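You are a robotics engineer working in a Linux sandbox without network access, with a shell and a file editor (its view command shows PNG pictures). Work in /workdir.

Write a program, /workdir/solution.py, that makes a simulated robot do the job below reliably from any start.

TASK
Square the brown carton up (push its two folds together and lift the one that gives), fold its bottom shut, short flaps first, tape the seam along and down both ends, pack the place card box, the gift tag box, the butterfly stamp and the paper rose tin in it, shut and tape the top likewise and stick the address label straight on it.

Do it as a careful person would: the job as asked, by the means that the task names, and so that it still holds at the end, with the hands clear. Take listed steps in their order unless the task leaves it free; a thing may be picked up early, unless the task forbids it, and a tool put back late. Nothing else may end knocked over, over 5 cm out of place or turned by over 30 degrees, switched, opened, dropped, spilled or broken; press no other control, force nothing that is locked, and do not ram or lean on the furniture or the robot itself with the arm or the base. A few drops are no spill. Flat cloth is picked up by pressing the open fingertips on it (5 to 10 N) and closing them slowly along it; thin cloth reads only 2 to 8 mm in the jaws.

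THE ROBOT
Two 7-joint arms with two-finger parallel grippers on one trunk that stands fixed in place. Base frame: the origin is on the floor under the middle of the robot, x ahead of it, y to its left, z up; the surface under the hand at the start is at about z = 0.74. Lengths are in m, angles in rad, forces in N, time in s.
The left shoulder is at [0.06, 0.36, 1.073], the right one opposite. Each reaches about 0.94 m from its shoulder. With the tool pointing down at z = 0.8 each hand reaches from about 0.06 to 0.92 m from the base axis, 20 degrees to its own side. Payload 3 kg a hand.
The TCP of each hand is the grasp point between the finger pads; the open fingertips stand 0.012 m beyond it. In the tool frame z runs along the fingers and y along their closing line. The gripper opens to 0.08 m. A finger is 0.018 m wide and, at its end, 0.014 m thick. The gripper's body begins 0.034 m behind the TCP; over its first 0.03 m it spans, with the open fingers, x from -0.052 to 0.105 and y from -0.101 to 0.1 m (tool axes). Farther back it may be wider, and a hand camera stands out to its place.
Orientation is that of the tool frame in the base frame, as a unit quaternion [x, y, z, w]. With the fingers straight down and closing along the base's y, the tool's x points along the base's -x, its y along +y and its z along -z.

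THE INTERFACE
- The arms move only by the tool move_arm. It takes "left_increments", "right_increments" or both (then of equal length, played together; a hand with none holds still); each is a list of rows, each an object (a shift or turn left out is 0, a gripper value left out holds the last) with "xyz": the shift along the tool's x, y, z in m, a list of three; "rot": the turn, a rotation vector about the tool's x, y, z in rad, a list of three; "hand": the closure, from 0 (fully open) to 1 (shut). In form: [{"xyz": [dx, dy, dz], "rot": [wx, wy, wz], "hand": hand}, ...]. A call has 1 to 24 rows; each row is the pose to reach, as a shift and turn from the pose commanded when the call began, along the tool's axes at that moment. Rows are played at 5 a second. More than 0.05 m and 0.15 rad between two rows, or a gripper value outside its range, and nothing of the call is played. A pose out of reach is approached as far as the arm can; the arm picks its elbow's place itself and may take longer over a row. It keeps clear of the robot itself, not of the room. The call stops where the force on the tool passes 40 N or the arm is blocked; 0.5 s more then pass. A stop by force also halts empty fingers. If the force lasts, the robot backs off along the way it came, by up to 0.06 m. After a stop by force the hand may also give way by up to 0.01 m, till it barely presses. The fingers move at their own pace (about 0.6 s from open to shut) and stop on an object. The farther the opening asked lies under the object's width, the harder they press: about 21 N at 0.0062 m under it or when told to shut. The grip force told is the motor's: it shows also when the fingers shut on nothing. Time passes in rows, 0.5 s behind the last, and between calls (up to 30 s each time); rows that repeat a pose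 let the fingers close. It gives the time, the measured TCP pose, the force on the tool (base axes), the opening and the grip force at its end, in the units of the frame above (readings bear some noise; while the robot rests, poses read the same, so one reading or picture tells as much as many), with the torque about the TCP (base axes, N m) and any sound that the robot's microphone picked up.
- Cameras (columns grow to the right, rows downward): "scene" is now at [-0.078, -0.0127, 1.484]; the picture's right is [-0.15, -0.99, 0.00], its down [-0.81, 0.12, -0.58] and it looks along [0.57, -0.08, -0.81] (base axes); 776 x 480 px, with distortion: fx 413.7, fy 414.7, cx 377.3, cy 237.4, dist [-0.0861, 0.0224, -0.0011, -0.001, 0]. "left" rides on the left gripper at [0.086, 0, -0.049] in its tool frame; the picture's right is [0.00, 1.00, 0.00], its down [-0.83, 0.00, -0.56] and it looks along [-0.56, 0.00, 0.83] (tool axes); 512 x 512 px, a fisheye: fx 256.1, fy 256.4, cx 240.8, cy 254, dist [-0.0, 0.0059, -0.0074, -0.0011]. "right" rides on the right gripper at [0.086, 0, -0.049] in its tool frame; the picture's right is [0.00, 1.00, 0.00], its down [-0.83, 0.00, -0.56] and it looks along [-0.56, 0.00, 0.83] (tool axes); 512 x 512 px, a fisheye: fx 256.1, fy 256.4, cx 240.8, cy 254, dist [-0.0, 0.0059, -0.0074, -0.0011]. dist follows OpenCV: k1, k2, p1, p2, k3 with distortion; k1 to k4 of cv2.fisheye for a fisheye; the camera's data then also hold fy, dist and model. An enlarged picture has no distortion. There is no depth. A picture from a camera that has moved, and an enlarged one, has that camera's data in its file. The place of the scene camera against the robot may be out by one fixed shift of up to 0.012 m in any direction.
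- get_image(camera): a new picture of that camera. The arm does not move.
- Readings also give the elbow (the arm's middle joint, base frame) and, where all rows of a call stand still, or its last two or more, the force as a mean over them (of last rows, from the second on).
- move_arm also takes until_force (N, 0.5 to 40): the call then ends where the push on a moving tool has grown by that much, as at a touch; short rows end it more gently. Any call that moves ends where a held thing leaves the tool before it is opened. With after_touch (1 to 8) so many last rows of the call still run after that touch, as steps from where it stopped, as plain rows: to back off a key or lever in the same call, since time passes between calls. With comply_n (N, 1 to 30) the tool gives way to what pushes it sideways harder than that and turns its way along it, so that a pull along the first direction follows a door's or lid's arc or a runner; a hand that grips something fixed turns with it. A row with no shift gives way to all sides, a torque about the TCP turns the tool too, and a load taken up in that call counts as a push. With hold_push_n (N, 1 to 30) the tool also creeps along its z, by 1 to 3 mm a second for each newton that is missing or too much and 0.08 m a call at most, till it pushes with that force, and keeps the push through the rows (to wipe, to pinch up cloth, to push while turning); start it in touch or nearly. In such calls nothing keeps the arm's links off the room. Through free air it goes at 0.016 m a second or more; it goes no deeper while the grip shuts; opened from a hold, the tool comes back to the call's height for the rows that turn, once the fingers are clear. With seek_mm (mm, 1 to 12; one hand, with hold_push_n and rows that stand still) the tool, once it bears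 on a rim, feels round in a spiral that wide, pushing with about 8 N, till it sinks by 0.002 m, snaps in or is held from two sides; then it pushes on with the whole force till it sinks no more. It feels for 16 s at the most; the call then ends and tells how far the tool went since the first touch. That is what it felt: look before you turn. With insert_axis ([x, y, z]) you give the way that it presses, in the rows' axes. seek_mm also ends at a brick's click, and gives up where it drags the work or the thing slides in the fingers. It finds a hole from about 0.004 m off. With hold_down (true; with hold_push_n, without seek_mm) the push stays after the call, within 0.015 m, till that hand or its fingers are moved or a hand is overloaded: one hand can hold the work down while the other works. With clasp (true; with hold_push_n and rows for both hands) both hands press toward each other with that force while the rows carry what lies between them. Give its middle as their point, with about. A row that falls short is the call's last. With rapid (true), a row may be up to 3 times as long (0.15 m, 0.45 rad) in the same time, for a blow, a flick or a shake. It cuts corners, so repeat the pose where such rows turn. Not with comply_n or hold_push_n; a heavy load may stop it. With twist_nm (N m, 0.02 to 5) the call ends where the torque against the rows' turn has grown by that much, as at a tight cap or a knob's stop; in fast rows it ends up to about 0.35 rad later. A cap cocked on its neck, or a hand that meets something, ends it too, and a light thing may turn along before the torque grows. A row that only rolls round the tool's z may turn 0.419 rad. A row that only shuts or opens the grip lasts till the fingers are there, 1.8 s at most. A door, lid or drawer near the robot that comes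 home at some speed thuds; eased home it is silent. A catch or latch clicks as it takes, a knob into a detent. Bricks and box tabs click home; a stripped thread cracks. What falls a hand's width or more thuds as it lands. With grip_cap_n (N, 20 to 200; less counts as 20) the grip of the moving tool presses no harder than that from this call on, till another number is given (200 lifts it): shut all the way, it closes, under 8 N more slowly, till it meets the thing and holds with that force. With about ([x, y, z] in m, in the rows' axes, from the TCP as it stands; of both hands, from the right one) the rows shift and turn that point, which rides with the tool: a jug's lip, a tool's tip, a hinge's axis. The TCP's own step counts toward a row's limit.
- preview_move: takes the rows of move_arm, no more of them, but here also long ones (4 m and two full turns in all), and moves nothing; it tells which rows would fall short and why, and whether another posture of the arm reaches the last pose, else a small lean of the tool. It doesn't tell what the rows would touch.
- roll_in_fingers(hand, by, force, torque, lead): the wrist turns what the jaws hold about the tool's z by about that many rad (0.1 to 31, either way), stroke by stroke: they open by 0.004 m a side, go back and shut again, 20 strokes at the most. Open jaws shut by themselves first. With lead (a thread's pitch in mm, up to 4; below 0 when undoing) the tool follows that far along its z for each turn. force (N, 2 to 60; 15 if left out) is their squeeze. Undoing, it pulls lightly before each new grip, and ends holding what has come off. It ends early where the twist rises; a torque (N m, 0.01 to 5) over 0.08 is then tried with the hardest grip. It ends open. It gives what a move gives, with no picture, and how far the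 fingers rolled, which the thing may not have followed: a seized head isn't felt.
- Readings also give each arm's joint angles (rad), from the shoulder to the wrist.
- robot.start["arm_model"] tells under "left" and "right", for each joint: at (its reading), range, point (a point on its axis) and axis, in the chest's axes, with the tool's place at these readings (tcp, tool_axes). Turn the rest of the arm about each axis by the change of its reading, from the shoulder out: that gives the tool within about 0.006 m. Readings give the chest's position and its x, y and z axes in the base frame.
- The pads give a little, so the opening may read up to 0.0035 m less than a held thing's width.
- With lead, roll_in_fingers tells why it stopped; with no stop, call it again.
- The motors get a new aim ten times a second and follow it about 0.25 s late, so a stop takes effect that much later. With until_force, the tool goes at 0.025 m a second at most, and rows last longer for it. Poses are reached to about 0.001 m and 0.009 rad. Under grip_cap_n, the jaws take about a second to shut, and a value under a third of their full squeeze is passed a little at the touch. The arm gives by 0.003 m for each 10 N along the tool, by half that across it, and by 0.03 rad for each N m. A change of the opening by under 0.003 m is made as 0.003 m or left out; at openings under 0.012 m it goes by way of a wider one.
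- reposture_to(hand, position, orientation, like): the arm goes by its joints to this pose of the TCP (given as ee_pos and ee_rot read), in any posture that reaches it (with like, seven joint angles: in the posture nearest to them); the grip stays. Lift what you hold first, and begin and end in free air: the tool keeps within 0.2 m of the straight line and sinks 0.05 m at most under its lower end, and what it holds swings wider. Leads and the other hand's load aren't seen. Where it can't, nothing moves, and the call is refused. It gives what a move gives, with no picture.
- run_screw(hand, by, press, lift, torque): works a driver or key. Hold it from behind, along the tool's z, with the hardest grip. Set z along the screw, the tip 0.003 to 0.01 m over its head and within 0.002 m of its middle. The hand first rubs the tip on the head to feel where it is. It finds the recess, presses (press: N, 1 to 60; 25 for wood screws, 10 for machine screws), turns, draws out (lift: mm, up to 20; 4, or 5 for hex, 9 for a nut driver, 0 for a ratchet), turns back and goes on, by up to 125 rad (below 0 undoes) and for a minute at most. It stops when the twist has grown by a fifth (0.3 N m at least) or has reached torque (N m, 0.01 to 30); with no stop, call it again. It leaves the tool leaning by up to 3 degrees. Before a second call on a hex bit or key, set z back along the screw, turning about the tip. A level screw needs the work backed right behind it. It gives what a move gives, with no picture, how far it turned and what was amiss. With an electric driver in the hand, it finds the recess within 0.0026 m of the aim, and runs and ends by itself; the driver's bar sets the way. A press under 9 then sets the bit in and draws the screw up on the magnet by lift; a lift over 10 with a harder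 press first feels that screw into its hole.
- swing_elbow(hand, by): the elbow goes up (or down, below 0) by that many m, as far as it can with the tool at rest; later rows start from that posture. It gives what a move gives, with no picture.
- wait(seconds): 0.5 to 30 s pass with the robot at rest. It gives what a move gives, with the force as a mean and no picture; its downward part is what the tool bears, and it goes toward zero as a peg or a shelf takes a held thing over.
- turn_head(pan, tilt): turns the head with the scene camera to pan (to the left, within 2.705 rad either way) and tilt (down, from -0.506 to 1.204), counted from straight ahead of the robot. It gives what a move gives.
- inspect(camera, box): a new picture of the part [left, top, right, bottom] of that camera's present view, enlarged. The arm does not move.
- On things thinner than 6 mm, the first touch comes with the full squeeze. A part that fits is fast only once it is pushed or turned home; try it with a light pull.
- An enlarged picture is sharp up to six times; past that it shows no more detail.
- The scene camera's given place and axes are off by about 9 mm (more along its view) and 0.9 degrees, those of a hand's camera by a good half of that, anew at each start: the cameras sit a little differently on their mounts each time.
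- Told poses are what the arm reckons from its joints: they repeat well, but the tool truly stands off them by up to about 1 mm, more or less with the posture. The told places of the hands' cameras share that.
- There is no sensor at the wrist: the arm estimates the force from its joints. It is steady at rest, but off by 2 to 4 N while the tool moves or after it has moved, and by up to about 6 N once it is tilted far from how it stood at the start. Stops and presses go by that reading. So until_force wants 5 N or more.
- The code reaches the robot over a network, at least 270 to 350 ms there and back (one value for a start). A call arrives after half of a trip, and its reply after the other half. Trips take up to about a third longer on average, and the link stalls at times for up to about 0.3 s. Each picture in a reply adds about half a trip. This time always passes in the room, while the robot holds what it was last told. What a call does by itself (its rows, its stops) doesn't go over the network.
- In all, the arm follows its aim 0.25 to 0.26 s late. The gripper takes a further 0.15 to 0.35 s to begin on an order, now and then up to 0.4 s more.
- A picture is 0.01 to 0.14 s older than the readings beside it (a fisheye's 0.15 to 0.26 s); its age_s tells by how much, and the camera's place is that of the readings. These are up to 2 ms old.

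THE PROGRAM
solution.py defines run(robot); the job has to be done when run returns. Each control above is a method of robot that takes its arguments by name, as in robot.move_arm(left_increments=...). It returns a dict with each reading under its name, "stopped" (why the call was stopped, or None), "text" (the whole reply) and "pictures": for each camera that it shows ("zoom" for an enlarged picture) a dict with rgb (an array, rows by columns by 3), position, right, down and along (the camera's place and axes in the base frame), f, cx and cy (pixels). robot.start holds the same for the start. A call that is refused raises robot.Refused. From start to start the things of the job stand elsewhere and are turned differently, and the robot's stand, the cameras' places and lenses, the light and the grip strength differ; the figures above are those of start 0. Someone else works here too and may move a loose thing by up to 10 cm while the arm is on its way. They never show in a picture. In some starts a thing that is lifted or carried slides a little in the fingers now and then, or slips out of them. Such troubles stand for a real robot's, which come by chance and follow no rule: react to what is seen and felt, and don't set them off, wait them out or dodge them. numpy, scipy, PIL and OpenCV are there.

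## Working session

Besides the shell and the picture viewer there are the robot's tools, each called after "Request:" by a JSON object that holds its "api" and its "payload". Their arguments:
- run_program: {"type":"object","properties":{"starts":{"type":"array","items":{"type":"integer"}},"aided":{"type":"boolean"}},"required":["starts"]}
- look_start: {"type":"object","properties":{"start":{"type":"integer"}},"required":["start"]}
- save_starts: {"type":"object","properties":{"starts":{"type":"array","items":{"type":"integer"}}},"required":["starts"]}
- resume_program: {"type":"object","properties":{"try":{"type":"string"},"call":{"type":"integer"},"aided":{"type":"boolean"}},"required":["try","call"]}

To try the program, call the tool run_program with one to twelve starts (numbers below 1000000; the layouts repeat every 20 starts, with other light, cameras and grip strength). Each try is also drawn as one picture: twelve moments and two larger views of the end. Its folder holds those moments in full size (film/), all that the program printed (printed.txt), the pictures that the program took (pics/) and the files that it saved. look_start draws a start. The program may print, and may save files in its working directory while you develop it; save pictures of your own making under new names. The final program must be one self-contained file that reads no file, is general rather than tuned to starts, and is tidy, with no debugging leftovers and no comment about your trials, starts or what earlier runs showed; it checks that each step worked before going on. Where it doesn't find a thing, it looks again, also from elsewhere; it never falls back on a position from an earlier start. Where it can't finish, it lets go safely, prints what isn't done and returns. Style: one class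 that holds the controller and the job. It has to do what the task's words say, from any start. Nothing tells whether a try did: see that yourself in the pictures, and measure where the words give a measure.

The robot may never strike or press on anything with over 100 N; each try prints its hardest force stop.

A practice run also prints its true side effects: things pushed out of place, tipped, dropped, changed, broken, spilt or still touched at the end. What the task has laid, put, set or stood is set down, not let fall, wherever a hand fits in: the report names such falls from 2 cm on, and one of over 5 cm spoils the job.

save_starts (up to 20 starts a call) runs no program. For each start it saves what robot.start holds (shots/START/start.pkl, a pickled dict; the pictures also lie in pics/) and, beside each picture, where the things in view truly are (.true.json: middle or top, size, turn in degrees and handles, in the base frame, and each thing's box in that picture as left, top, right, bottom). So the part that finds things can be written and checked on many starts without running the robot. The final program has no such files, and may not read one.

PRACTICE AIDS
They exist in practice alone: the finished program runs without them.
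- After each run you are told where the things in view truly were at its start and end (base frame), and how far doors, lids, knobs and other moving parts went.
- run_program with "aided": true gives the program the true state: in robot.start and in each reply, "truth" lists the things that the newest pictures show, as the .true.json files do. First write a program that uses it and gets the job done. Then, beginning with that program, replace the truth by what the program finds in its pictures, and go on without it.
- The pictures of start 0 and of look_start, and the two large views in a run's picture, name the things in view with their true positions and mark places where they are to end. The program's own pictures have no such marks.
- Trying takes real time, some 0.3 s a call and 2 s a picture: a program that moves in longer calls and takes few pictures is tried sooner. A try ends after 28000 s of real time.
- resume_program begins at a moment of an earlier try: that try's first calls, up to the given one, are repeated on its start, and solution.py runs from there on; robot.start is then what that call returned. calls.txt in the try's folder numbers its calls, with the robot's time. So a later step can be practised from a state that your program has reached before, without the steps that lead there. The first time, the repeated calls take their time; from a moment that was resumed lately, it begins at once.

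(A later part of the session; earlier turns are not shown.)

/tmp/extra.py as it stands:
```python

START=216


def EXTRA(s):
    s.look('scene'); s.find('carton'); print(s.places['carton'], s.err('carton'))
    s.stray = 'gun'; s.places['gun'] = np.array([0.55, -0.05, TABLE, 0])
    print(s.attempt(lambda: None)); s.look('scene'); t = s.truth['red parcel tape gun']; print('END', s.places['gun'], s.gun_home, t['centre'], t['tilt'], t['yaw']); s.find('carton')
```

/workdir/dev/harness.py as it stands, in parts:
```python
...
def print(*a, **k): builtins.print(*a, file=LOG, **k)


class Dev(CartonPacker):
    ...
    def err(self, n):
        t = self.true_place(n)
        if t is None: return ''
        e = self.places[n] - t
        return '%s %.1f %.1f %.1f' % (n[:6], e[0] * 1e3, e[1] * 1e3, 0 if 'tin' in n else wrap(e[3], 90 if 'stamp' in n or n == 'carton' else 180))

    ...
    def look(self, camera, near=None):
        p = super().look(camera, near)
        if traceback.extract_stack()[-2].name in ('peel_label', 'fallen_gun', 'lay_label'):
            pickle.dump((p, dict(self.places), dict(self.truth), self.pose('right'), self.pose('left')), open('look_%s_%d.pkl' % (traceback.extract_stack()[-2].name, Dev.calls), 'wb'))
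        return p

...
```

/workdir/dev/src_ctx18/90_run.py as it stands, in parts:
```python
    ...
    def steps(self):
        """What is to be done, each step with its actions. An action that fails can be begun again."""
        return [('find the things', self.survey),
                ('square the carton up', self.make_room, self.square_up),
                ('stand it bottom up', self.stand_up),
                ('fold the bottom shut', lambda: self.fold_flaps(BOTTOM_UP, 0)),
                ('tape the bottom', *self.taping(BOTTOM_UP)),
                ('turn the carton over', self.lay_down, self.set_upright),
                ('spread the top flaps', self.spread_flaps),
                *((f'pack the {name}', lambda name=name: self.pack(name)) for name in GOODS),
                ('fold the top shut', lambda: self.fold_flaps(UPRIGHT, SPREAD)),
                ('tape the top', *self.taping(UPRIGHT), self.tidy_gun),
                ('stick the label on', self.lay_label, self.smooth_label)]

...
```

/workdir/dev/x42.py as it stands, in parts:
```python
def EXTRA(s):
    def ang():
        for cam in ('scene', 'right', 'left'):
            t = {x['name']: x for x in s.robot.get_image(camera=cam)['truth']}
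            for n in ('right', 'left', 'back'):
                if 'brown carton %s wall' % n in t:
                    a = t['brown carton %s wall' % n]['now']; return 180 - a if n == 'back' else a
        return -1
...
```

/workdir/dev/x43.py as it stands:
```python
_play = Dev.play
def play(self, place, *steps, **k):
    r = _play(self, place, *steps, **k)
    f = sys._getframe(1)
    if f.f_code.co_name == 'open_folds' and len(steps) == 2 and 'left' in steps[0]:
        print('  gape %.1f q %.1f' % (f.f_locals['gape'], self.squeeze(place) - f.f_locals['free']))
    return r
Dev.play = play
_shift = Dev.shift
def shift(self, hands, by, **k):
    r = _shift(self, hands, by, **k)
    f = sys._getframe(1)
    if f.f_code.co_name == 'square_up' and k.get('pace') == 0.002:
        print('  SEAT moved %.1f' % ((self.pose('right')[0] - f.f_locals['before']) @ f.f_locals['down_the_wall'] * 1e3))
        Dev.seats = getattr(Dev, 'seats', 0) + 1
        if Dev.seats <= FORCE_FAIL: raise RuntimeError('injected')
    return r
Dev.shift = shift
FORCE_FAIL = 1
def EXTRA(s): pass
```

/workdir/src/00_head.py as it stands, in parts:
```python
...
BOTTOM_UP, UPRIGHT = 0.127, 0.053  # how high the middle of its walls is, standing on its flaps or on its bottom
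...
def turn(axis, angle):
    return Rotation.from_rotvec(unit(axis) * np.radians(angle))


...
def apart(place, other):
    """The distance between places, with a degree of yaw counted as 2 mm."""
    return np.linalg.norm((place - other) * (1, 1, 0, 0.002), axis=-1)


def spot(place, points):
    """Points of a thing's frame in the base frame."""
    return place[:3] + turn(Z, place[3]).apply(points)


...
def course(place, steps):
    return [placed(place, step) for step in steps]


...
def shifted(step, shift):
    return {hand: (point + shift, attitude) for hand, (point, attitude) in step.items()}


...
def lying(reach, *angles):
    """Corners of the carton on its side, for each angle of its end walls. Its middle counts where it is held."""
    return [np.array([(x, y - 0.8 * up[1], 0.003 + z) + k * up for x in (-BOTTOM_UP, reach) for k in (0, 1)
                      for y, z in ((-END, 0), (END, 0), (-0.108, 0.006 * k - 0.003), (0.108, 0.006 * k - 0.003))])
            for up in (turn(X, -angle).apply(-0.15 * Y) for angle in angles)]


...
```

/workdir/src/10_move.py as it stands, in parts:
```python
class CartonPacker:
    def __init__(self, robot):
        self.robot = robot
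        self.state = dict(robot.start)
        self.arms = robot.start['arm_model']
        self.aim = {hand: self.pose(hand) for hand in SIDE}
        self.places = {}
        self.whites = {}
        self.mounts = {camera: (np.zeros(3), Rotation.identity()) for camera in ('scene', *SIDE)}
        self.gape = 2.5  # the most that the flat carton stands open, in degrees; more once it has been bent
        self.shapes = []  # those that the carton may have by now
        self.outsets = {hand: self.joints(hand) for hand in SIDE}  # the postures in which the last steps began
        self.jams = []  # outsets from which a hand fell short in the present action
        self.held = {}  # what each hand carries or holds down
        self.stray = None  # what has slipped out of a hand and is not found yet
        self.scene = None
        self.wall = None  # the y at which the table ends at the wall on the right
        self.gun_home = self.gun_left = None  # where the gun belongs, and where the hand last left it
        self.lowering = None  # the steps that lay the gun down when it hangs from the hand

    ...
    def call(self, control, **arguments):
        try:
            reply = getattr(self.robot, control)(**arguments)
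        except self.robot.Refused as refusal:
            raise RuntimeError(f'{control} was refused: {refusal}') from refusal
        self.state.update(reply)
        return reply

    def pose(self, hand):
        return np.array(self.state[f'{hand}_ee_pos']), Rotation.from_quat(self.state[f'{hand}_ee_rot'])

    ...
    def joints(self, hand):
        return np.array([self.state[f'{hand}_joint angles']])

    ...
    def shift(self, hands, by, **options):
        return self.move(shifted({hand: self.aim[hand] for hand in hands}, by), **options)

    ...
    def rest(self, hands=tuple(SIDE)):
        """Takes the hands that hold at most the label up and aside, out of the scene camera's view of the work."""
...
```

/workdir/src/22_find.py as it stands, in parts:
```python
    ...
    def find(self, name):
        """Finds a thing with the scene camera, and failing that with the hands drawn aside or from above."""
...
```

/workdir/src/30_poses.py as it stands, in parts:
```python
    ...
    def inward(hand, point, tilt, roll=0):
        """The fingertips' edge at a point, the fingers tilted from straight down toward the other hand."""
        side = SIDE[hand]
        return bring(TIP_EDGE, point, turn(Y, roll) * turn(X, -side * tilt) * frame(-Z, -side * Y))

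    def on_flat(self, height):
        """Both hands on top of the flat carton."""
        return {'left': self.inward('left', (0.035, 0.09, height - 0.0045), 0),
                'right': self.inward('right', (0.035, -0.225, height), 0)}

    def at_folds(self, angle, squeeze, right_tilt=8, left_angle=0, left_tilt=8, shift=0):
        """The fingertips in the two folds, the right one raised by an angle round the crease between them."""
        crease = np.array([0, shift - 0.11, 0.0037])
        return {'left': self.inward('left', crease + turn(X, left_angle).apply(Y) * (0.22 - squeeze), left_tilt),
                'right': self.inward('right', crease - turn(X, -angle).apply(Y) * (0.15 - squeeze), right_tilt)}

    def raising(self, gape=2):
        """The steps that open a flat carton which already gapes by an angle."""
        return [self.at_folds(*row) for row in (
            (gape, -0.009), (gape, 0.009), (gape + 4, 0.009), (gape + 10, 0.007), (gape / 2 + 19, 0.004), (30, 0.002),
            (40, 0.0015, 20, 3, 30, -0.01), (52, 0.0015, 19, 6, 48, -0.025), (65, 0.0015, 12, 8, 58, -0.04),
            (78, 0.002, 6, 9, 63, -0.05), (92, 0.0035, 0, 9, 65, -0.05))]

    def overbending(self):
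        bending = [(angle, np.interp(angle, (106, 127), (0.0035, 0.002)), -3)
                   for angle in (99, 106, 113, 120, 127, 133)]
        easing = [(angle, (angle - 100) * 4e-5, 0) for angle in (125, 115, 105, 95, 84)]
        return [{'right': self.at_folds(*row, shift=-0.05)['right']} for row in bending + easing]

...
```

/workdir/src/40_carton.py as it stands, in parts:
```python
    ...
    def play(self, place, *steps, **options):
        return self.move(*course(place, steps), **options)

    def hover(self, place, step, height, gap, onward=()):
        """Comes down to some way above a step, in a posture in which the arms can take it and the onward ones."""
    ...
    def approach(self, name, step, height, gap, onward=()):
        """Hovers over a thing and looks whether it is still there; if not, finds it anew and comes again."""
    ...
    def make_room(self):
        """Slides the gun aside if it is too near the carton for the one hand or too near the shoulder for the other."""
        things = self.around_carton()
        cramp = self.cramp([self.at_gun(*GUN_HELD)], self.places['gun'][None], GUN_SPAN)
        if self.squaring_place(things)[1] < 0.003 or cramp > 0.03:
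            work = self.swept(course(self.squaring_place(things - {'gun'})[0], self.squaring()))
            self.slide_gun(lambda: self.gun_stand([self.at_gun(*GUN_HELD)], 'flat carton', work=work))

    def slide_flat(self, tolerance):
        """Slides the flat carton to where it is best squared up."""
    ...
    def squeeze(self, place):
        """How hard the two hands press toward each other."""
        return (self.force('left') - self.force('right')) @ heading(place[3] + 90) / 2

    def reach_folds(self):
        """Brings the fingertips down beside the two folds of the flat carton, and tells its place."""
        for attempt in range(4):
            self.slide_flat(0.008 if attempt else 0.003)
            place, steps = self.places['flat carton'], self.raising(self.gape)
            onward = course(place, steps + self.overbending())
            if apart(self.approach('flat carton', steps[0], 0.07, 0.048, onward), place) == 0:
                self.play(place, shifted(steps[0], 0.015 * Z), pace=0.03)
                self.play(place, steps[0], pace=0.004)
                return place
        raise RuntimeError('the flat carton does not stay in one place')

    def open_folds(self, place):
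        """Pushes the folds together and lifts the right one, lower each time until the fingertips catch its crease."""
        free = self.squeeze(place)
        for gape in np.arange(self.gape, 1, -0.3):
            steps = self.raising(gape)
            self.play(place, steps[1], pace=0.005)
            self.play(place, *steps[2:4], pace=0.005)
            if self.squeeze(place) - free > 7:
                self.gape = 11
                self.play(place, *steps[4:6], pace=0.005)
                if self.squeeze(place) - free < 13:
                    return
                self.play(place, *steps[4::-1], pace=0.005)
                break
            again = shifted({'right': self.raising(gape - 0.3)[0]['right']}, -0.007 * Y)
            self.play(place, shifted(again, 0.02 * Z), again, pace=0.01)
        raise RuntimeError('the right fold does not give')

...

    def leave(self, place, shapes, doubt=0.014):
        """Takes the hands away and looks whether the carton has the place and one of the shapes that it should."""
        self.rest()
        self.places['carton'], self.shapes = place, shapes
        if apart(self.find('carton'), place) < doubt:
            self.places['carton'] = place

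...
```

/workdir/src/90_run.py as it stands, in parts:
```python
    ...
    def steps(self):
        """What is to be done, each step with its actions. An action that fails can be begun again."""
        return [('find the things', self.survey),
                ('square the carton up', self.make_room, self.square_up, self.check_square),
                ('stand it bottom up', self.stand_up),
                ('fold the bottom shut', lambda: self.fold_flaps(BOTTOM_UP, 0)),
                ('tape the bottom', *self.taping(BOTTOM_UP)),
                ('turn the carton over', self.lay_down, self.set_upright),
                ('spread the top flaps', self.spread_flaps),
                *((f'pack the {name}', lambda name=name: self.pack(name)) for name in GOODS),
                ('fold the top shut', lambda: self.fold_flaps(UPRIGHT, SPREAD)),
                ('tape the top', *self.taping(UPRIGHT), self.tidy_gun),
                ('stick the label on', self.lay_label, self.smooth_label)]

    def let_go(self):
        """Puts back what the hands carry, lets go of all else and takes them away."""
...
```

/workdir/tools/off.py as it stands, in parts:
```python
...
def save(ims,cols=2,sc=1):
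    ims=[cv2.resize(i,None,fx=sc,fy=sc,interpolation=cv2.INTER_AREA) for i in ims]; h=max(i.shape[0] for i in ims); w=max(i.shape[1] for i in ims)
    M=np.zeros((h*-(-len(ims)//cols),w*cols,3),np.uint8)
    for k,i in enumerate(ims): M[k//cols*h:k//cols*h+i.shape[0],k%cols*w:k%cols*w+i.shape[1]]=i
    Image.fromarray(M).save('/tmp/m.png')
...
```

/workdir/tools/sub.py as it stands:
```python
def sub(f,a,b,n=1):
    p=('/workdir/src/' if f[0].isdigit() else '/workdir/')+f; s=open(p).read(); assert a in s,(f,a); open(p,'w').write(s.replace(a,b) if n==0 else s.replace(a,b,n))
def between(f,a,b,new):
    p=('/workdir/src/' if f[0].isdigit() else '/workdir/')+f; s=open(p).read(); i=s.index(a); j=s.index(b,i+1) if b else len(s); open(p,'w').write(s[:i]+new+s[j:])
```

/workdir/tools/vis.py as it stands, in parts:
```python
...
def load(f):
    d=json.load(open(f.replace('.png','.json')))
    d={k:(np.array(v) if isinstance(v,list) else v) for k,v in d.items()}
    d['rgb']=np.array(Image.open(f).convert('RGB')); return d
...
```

```bash
cd /workdir; grep -n -E "TROUBLE at|see |MOVED" runs/123_start247/log.txt | cut -c1-140 | head; ls runs/123_start247/pics | grep png | tr '\n' ' '; python3 - <<'E'
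import pickle, numpy as np
np.set_printoptions(precision=3, suppress=True, linewidth=200)
j = pickle.load(open('/workdir/runs/123_start247/joints.pkl', 'rb'))[0]
for c in j:
    if 43 <= c['n'] <= 72 and c['control']=='move_arm':
        a = c['after']; print(c['n'], c['stack'][-3][:10], c['stack'][-2][:8], 'L', a['left'][1], a['left'][4], 'R', a['right'][1], a['right'][4])
E
```

```text
5:TROUBLE at call 43 t 102 ['square_up:1126', 'shift:1975']
12:TROUBLE at call 73 t 184 ['square_up:1128']
50:TROUBLE at call 188 t 418 ['square_up:1123', 'open_folds:1118']
000_left.png 000_right.png 000_scene.png 008_scene.png 009_left.png 010_right.png 013_left.png 014_left.png 015_right.png 016_right.png 019_right.png 023_scene.png 024_scene.png 030_zoom.png 042_zoom.png 048_zoom.png 058_scene.png 072_zoom.png 079_zoom.png 084_zoom.png 088_zoom.png 097_scene.png 109_zoom.png 226_scene.png 233_scene.png 43 shift shift L [0.499 0.195 0.769] [ 0.7  4.2 -0.6] R [ 0.5   -0.141  0.869] [ 2.9 -6.7  6.1]
45 shift shift L [0.499 0.194 0.789] [ 0.4  3.6 -1.5] R [ 0.5   -0.141  0.868] [ 2.3 -4.5  3.4]
46 shift shift L [0.499 0.194 0.788] [ 0.5  2.1 -0.8] R [ 0.5   -0.14   0.886] [ 2.8  1.6 -2. ]
47 let_go rest L [0.499 0.251 1.081] [2.5 0.2 1.2] R [ 0.499 -0.24   1.079] [ 3.3  2.1 -1.2]
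50 let_go rest L [0.6   0.399 1.081] [-0.7  0.5  1.1] R [ 0.6   -0.401  1.08 ] [0.6 0.9 0.3]
53 approach hover L [0.499 0.226 0.825] [0.4 0.  1.3] R [ 0.498 -0.179  0.854] [3.5 1.6 0.4]
55 approach rest L [0.498 0.251 1.08 ] [0.4 0.2 0.4] R [ 0.498 -0.25   1.079] [ 1.5  3.  -1.7]
58 approach rest L [0.6   0.4   1.081] [-0.3 -1.4  1.1] R [ 0.6  -0.4   1.08] [0.5 2.9 0.6]
62 approach hover L [0.509 0.24  0.824] [-0.1  0.3  1.7] R [ 0.502 -0.166  0.855] [ 0.9  2.6 -1.6]
64 hover rise L [0.508 0.241 1.05 ] [-0.8 -0.2 -0.9] R [ 0.504 -0.166  1.051] [ 4.7  2.7 -1.6]
65 approach hover L [0.509 0.241 0.825] [0.1 0.1 0.7] R [ 0.502 -0.166  0.855] [ 2.7  1.1 -2.6]
67 play play L [0.508 0.241 0.769] [-1.  -0.3  0.8] R [ 0.502 -0.166  0.8  ] [ 1.9  1.6 -0.1]
68 play play L [0.508 0.241 0.755] [0.6 0.1 0.8] R [ 0.503 -0.166  0.785] [ 3.5  1.7 -1.3]
69 play play L [0.509 0.23  0.755] [-2.1 17.5  2.1] R [ 0.504 -0.155  0.782] [  0.6 -17.2   1.6]
70 play play L [0.509 0.23  0.754] [-1.8 11.5  0.7] R [ 0.504 -0.148  0.807] [  2.4 -11.1   5.4]
71 play play L [0.508 0.23  0.754] [-1.  -0.1  0.5] R [ 0.503 -0.138  0.829] [ 1.1  0.6 -2.3]
72 play play L [0.508 0.209 0.768] [ 0.3 -1.2  1. ] R [ 0.503 -0.129  0.869] [ 2.5  2.  -2.3]
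```

```bash
cd /workdir; python3 - <<'E'
from PIL import Image
p='/workdir/runs/123_start247/pics/'
ims=[Image.open(p+'058_scene.png').crop((250,150,550,370)).resize((480,352)), Image.open(p+'079_zoom.png').resize((480,352)), Image.open(p+'097_scene.png').crop((250,150,550,370)).resize((480,352))]
m=Image.new('RGB',(1440,352))
for k,i in enumerate(ims): m.paste(i,(480*k,0))
m.save('/tmp/m.png')
E
```

```text
(no output)
```

View /tmp/m.png

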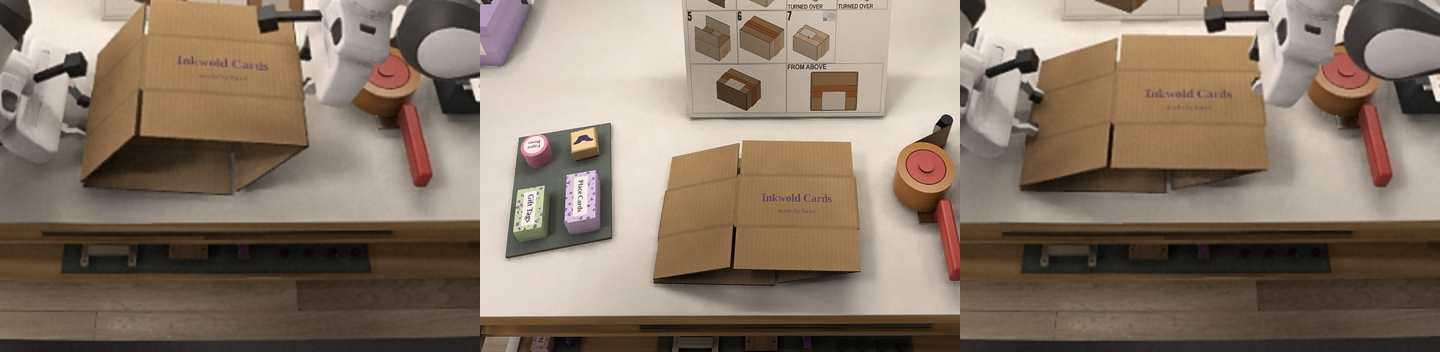

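```bash
cd /workdir; cat > dev/x44.py <<'E'
def EXTRA(s):
    def ang():
        s.rest()
        t = {x['name']: x for x in s.robot.get_image(camera='scene')['truth']}
        for n in ('right', 'left', 'back'):
            if 'brown carton %s wall' % n in t:
                a = t['brown carton %s wall' % n]['now']; return 180 - a if n == 'back' else a
        return -1
    s.make_room()
    for upto in (8, 11):
        place, steps = s.reach_folds(), s.raising()
        s.open_folds(place)
        s.play(place, *steps[6:upto], pace=0.01)
        s.let_go()
        out = 'upto %d free %.1f' % (upto, ang())
        s.look('scene'); print('err', s.err('flat carton'))
        step = {'right': s.inward('right', (0, -0.14, 0.0075), 0)}
        for dwell in (0, 20, 100):
            s.hover(place, step, 0.16, 0)
            s.play(place, shifted(step, 0.01 * Z), pace=0.015)
            s.play(place, step, pace=0.003, dwell=dwell)
            s.shift(['right'], 0.12 * Z, pace=0.02)
            out += ' | dwell %d: %.1f' % (dwell, ang())
        s.call('wait', seconds=20)
        s.find('flat carton'); print(out, 'later %.1f' % ang(), s.err('flat carton'))
E
python3 tools/build.py 0 1 -x dev/x44.py
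```

```text
(no output)
```

Request:
{"api": "run_program", "payload": {"starts": [247,249], "aided": true}}

```text
start 247: the program ran to its end; ended at 631 s after 244 calls; force stops 0; side effects: none; picture: runs/124_start247/film.png
truly, at the start (base frame, m): brown carton middle [0.51, 0.07, 0.742], turned -90.0 degrees; place card box middle [0.523, 0.368, 0.762], turned 101.0 degrees; brown carton inside top [0.465, 0.07, 0.818], turned -90.0 degrees; gift tag box middle [0.502, 0.46, 0.76], turned 101.0 degrees; butterfly stamp middle [0.653, 0.393, 0.759], turned 106.0 degrees; paper rose tin middle [0.635, 0.486, 0.762], turned 101.0 degrees; address label middle [0.544, -0.435, 0.815], turned -90.0 degrees; carton leaflet middle [0.83, -0.02, 0.873], turned -90.0 degrees; order board middle [0.575, 0.426, 0.743], turned 101.0 degrees; brown carton back top flap middle [0.599, -0.08, 0.751], turned to 0.0 degrees (shut 90.0, open 0.0); brown carton back wall middle [0.51, -0.08, 0.751], turned to 178.0 degrees (shut 90.0, open 0.0); red parcel tape gun middle [0.53, -0.29, 0.769], turned 0.0 degrees; brown carton front top flap middle [0.599, 0.07, 0.742], turned to 0.0 degrees (shut 90.0, open 0.0); brown carton left top flap middle [0.595, 0.105, 0.748], turned to 0.0 degrees (shut 90.0, open 0.0); brown carton back bottom flap middle [0.421, -0.08, 0.751], turned to 0.0 degrees (shut 90.0, open 0.0); brown carton left wall middle [0.51, 0.105, 0.748], turned to 2.0 degrees (shut 90.0, open 0.0)
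truly, at the end (base frame, m): brown carton middle [0.521, 0.219, 0.761], turned -94.0 degrees; place card box middle [0.523, 0.368, 0.762], turned 101.0 degrees; brown carton inside top [0.475, 0.21, 0.836], turned -94.0 degrees; gift tag box middle [0.502, 0.46, 0.76], turned 101.0 degrees; butterfly stamp middle [0.653, 0.393, 0.759], turned 106.0 degrees; paper rose tin middle [0.635, 0.486, 0.762], turned 101.0 degrees; address label middle [0.544, -0.435, 0.815], turned -90.0 degrees; label feeder middle [0.57, -0.435, 0.777], turned -90.0 degrees; brown carton left top flap middle [0.608, 0.248, 0.801], turned to 0.3 degrees (shut 90.0, open 0.0); brown carton left wall middle [0.524, 0.255, 0.801], turned to 23.7 degrees (shut 90.0, open 0.0); red parcel tape gun middle [0.53, -0.29, 0.769], turned 0.0 degrees; order board middle [0.575, 0.426, 0.743], turned 101.0 degrees; brown carton left bottom flap middle [0.439, 0.261, 0.801], turned to 0.5 degrees (shut 90.0, open 0.0); brown carton front top flap middle [0.609, 0.213, 0.761], turned to 0.1 degrees (shut 90.0, open 0.0); brown carton front bottom flap middle [0.432, 0.226, 0.761], turned to 0.0 degrees (shut 90.0, open 0.0); brown carton back top flap middle [0.598, 0.067, 0.8], turned to 0.1 degrees (shut 90.0, open 0.0)
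truly, parts that move: brown carton back top flap turns from 90 (shut) to 0 (open) degrees: 0 at the start, 0 to 0.1 on the way, 0.1 at the end; brown carton back wall turns from 90 (shut) to 0 (open) degrees: 178 at the start, 73.6 to 178 on the way, 156.3 at the end; brown carton front top flap turns from 90 (shut) to 0 (open) degrees: 0 at the start, 0 to 0.1 on the way, 0.1 at the end; brown carton left top flap turns from 90 (shut) to 0 (open) degrees: 0 at the start, 0 to 0.4 on the way, 0.3 at the end; brown carton back bottom flap turns from 90 (shut) to 0 (open) degrees: 0 at the start, -0.3 to 0 on the way, -0.3 at the end; brown carton left wall turns from 90 (shut) to 0 (open) degrees: 2 at the start, 2 to 106.4 on the way, 23.7 at the end; brown carton right top flap turns from 90 (shut) to 0 (open) degrees: -0 at the start, -0 to -0 on the way, -0 at the end; brown carton right wall turns from 90 (shut) to 0 (open) degrees: 2 at the start, 2 to 2 on the way, 2 at the end

start 249: the program ran to its end; ended at 613 s after 235 calls; force stops 0; side effects: none; picture: runs/124_start249/film.png
truly, at the start (base frame, m): brown carton middle [0.539, 0.087, 0.742], turned -99.0 degrees; place card box middle [0.575, 0.316, 0.762], turned 173.0 degrees; brown carton inside top [0.495, 0.094, 0.818], turned -99.0 degrees; gift tag box middle [0.481, 0.324, 0.76], turned 173.0 degrees; butterfly stamp middle [0.591, 0.447, 0.759], turned 178.0 degrees; paper rose tin middle [0.497, 0.458, 0.762], turned 173.0 degrees; address label middle [0.521, -0.459, 0.815], turned -68.0 degrees; brown carton back wall middle [0.515, -0.061, 0.751], turned to 178.0 degrees (shut 90.0, open 0.0); brown carton back bottom flap middle [0.427, -0.047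, 0.751], turned to 0.0 degrees (shut 90.0, open 0.0); order board middle [0.536, 0.383, 0.743], turned 173.0 degrees; brown carton back top flap middle [0.603, -0.075, 0.751], turned to 0.0 degrees (shut 90.0, open 0.0); brown carton front bottom flap middle [0.451, 0.101, 0.742], turned to 0.0 degrees (shut 90.0, open 0.0); brown carton left wall middle [0.545, 0.121, 0.748], turned to 2.0 degrees (shut 90.0, open 0.0); brown carton left bottom flap middle [0.461, 0.135, 0.748], turned to 0.0 degrees (shut 90.0, open 0.0); red parcel tape gun middle [0.536, -0.279, 0.769], turned 3.0 degrees; brown carton front top flap middle [0.627, 0.073, 0.742], turned to 0.0 degrees (shut 90.0, open 0.0)
truly, at the end (base frame, m): brown carton middle [0.438, 0.077, 0.742], turned -91.0 degrees; place card box middle [0.575, 0.316, 0.762], turned 173.0 degrees; brown carton inside top [0.393, 0.077, 0.818], turned -91.0 degrees; gift tag box middle [0.481, 0.324, 0.76], turned 173.0 degrees; butterfly stamp middle [0.591, 0.447, 0.759], turned 178.0 degrees; paper rose tin middle [0.497, 0.458, 0.762], turned 173.0 degrees; address label middle [0.521, -0.459, 0.815], turned -68.0 degrees; label feeder middle [0.545, -0.449, 0.777], turned -68.0 degrees; red parcel tape gun middle [0.536, -0.279, 0.769], turned 3.0 degrees; order board middle [0.536, 0.383, 0.743], turned 173.0 degrees; carton leaflet middle [0.795, 0.107, 0.873], turned -99.0 degrees; brown carton left top flap middle [0.523, 0.111, 0.756], turned to -0.0 degrees (shut 90.0, open 0.0); brown carton right top flap middle [0.52, -0.109, 0.753], turned to 0.2 degrees (shut 90.0, open 0.0)
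truly, parts that move: brown carton back wall turns from 90 (shut) to 0 (open) degrees: 178 at the start, 73 to 178 on the way, 171.7 at the end; brown carton back bottom flap turns from 90 (shut) to 0 (open) degrees: 0 at the start, 0 to 0.2 on the way, 0.2 at the end; brown carton back top flap turns from 90 (shut) to 0 (open) degrees: 0 at the start, 0 to 0.2 on the way, 0.2 at the end; brown carton front bottom flap turns from 90 (shut) to 0 (open) degrees: 0 at the start, 0 to 0.3 on the way, 0.2 at the end; brown carton left wall turns from 90 (shut) to 0 (open) degrees: 2 at the start, 2 to 107 on the way, 8.3 at the end; brown carton left bottom flap turns from 90 (shut) to 0 (open) degrees: 0 at the start, 0 to 0.3 on the way, 0.1 at the end; brown carton front top flap turns from 90 (shut) to 0 (open) degrees: 0 at the start, 0 to 0.5 on the way, 0.2 at the end; brown carton left top flap turns from 90 (shut) to 0 (open) degrees: 0 at the start, 0 to 0.1 on the way, -0 at the end
```

```bash
cd /workdir; for r in runs/124_*; do echo $r; grep -E "^upto|^err|FAIL|Trouble|STOP" $r/log.txt | cut -c1-200; done
```

```text
runs/124_start247
err flat c -3.6 17.3 1.9
upto 8 free 5.9 | dwell 0: 3.6 | dwell 20: 2.2 | dwell 100: 2.2 later 2.2 flat c -2.4 1.0 0.6
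err flat c -17.1 -57.2 3.7
upto 11 free 46.8 | dwell 0: 23.1 | dwell 20: 23.7 | dwell 100: 23.7 later 23.7 flat c 62.6 6.7 -8.7
runs/124_start249
err flat c -2.5 22.9 1.7
upto 8 free -1.0 | dwell 0: -1.0 | dwell 20: -1.0 | dwell 100: -1.0 later -1.0 flat c -4.1 0.6 0.2
err flat c -2.1 56.4 0.2
upto 11 free 46.3 | dwell 0: -1.0 | dwell 20: -1.0 | dwell 100: -1.0 later -1.0 flat c 8.6 -1.4 0.6
```

```bash
cd /workdir; python3 - <<'E'
exec(open('/workdir/tools/sub.py').read())
between('40_carton.py', '    def reach_folds(self):', '    def leave(self', '''    def flatten(self):
        """Presses a carton that has sprung back half open flat again, following its top round the creases."""
        steps = [shifted({'right': self.at_folds(angle, 0, 0)['right']}, (0, 0.13, 0.0037))
                 for angle in range(72, -1, -12)]
        place = self.places['flat carton']
        self.hover(place, steps[0], 0.03, 0, course(place, steps))
        self.play(place, *steps, pace=0.008, dwell=20)
        self.shift(['right'], 0.05 * Z, pace=0.01)
        self.rest()
        self.find('flat carton')

    def reach_folds(self, gape):
        """Brings the fingertips down beside the two folds of the flat carton, and tells its place."""
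        for attempt in range(4):
            self.slide_flat(0.008 if attempt else 0.003)
            place, steps = self.places['flat carton'], self.raising(gape)
            onward = course(place, steps + self.overbending())
            if apart(self.approach('flat carton', steps[0], 0.07, 0.048, onward), place) == 0:
                self.play(place, shifted(steps[0], 0.015 * Z), pace=0.03)
                self.play(place, steps[0], pace=0.004)
                return place
        raise RuntimeError('the flat carton does not stay in one place')

    def open_folds(self, most):
        """Pushes the folds together and lifts the right one, lower each time until the fingertips catch its crease.

        most is the angle by which the carton may gape."""
        place = self.reach_folds(most)
        free = self.squeeze(place)
        for gape in np.arange(most, 1, -0.3):
            steps = self.raising(gape)
            self.play(place, *steps[1:4], pace=0.005)
            if self.squeeze(place) - free > 7:
                self.opened = True
                self.play(place, *steps[4:6], pace=0.005)
                if self.squeeze(place) - free < 13:
                    return place
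                self.play(place, *steps[4::-1], pace=0.005)
                break
            again = shifted({'right': self.raising(gape - 0.3)[0]['right']}, -0.007 * Y)
            self.play(place, shifted(again, 0.02 * Z), again, pace=0.01)
        raise RuntimeError('the right fold does not give')

    def square_up(self):
        """Opens the flat carton and bends its walls on past upright, as the card springs back."""
        if self.opened:
            self.flatten()
        place, steps = self.open_folds(10 if self.opened else 2.5), self.raising()
        self.play(place, *steps[6:8], pace=0.01)
        before, down_the_wall = self.pose('right')[0], (turn(Z, place[3]) * turn(X, -52)).apply(Y)
        self.shift(['right'], 0.004 * down_the_wall, pace=0.002)
        if (self.pose('right')[0] - before) @ down_the_wall > 0.002:
            raise RuntimeError('the fingertips have slipped off the edge of the wall')
        self.play(place, *steps[8:], pace=0.01)
        left = {'left': steps[-1]['left']}
        self.play(place, shifted(left, (0, 0.02, 0.002)), pace=0.004)
        self.play(place, shifted(left, (0, 0.04, 0.04)), shifted(left, (0, 0.1, 0.2)))
        self.play(place, *self.overbending()[:6], pace=0.01)
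        self.play(place, *self.overbending()[6:], pace=0.01)
        self.shift(['right'], 0.02 * Z, pace=0.006)
        self.shift(['right'], 0.1 * Z - 0.05 * Y, roughly=True)
        self.leave(np.append(spot(place, (0, -0.08, 0)), place[3]), lying(BOTTOM_UP, 87, 83, 79, 75), 0)

''')
sub('40_carton.py', "            self.play(place, *steps[1:4], pace=0.005)\n", "            self.play(place, steps[1], pace=0.005)\n            self.play(place, *steps[2:4], pace=0.005)\n")
sub('90_run.py', "self.make_room, self.square_up, self.check_square)", "self.make_room, self.square_up)")
sub('10_move.py', "        self.gape = 2.5  # the most that the flat carton stands open, in degrees; more once it has been bent\n", "        self.opened = False  # whether the flat carton has been bent open\n")
s=open('dev/x43.py').read()
s=s.replace("        if Dev.seats <= FORCE_FAIL: raise RuntimeError('injected')\n", """        if Dev.seats == 1:
            mode = int(abs(self.places['gun'][0]) * 1e5) % 3; print('mode', mode)
            if mode == 0: raise RuntimeError('injected')
            if mode == 1:
                self.play(f.f_locals['place'], *self.raising()[8:], pace=0.01); raise RuntimeError('injected late')
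            if mode == 2:
                o = self.overbending; Dev.ob = 0
                def ob(s):
                    Dev.ob += 1
                    return [shifted(x, 0.006 * Z - 0.004 * Y) if Dev.ob == 1 and k == 0 else shifted(x, -0.006 * Z - 0.008 * Y) if Dev.ob == 1 else x for k, x in enumerate(CartonPacker.overbending(s))]
                Dev.overbending = ob
""")
open('dev/x43.py','w').write(s)
E
python3 tools/build.py 0 2 -x dev/x43.py
```

```text
(no output)
```

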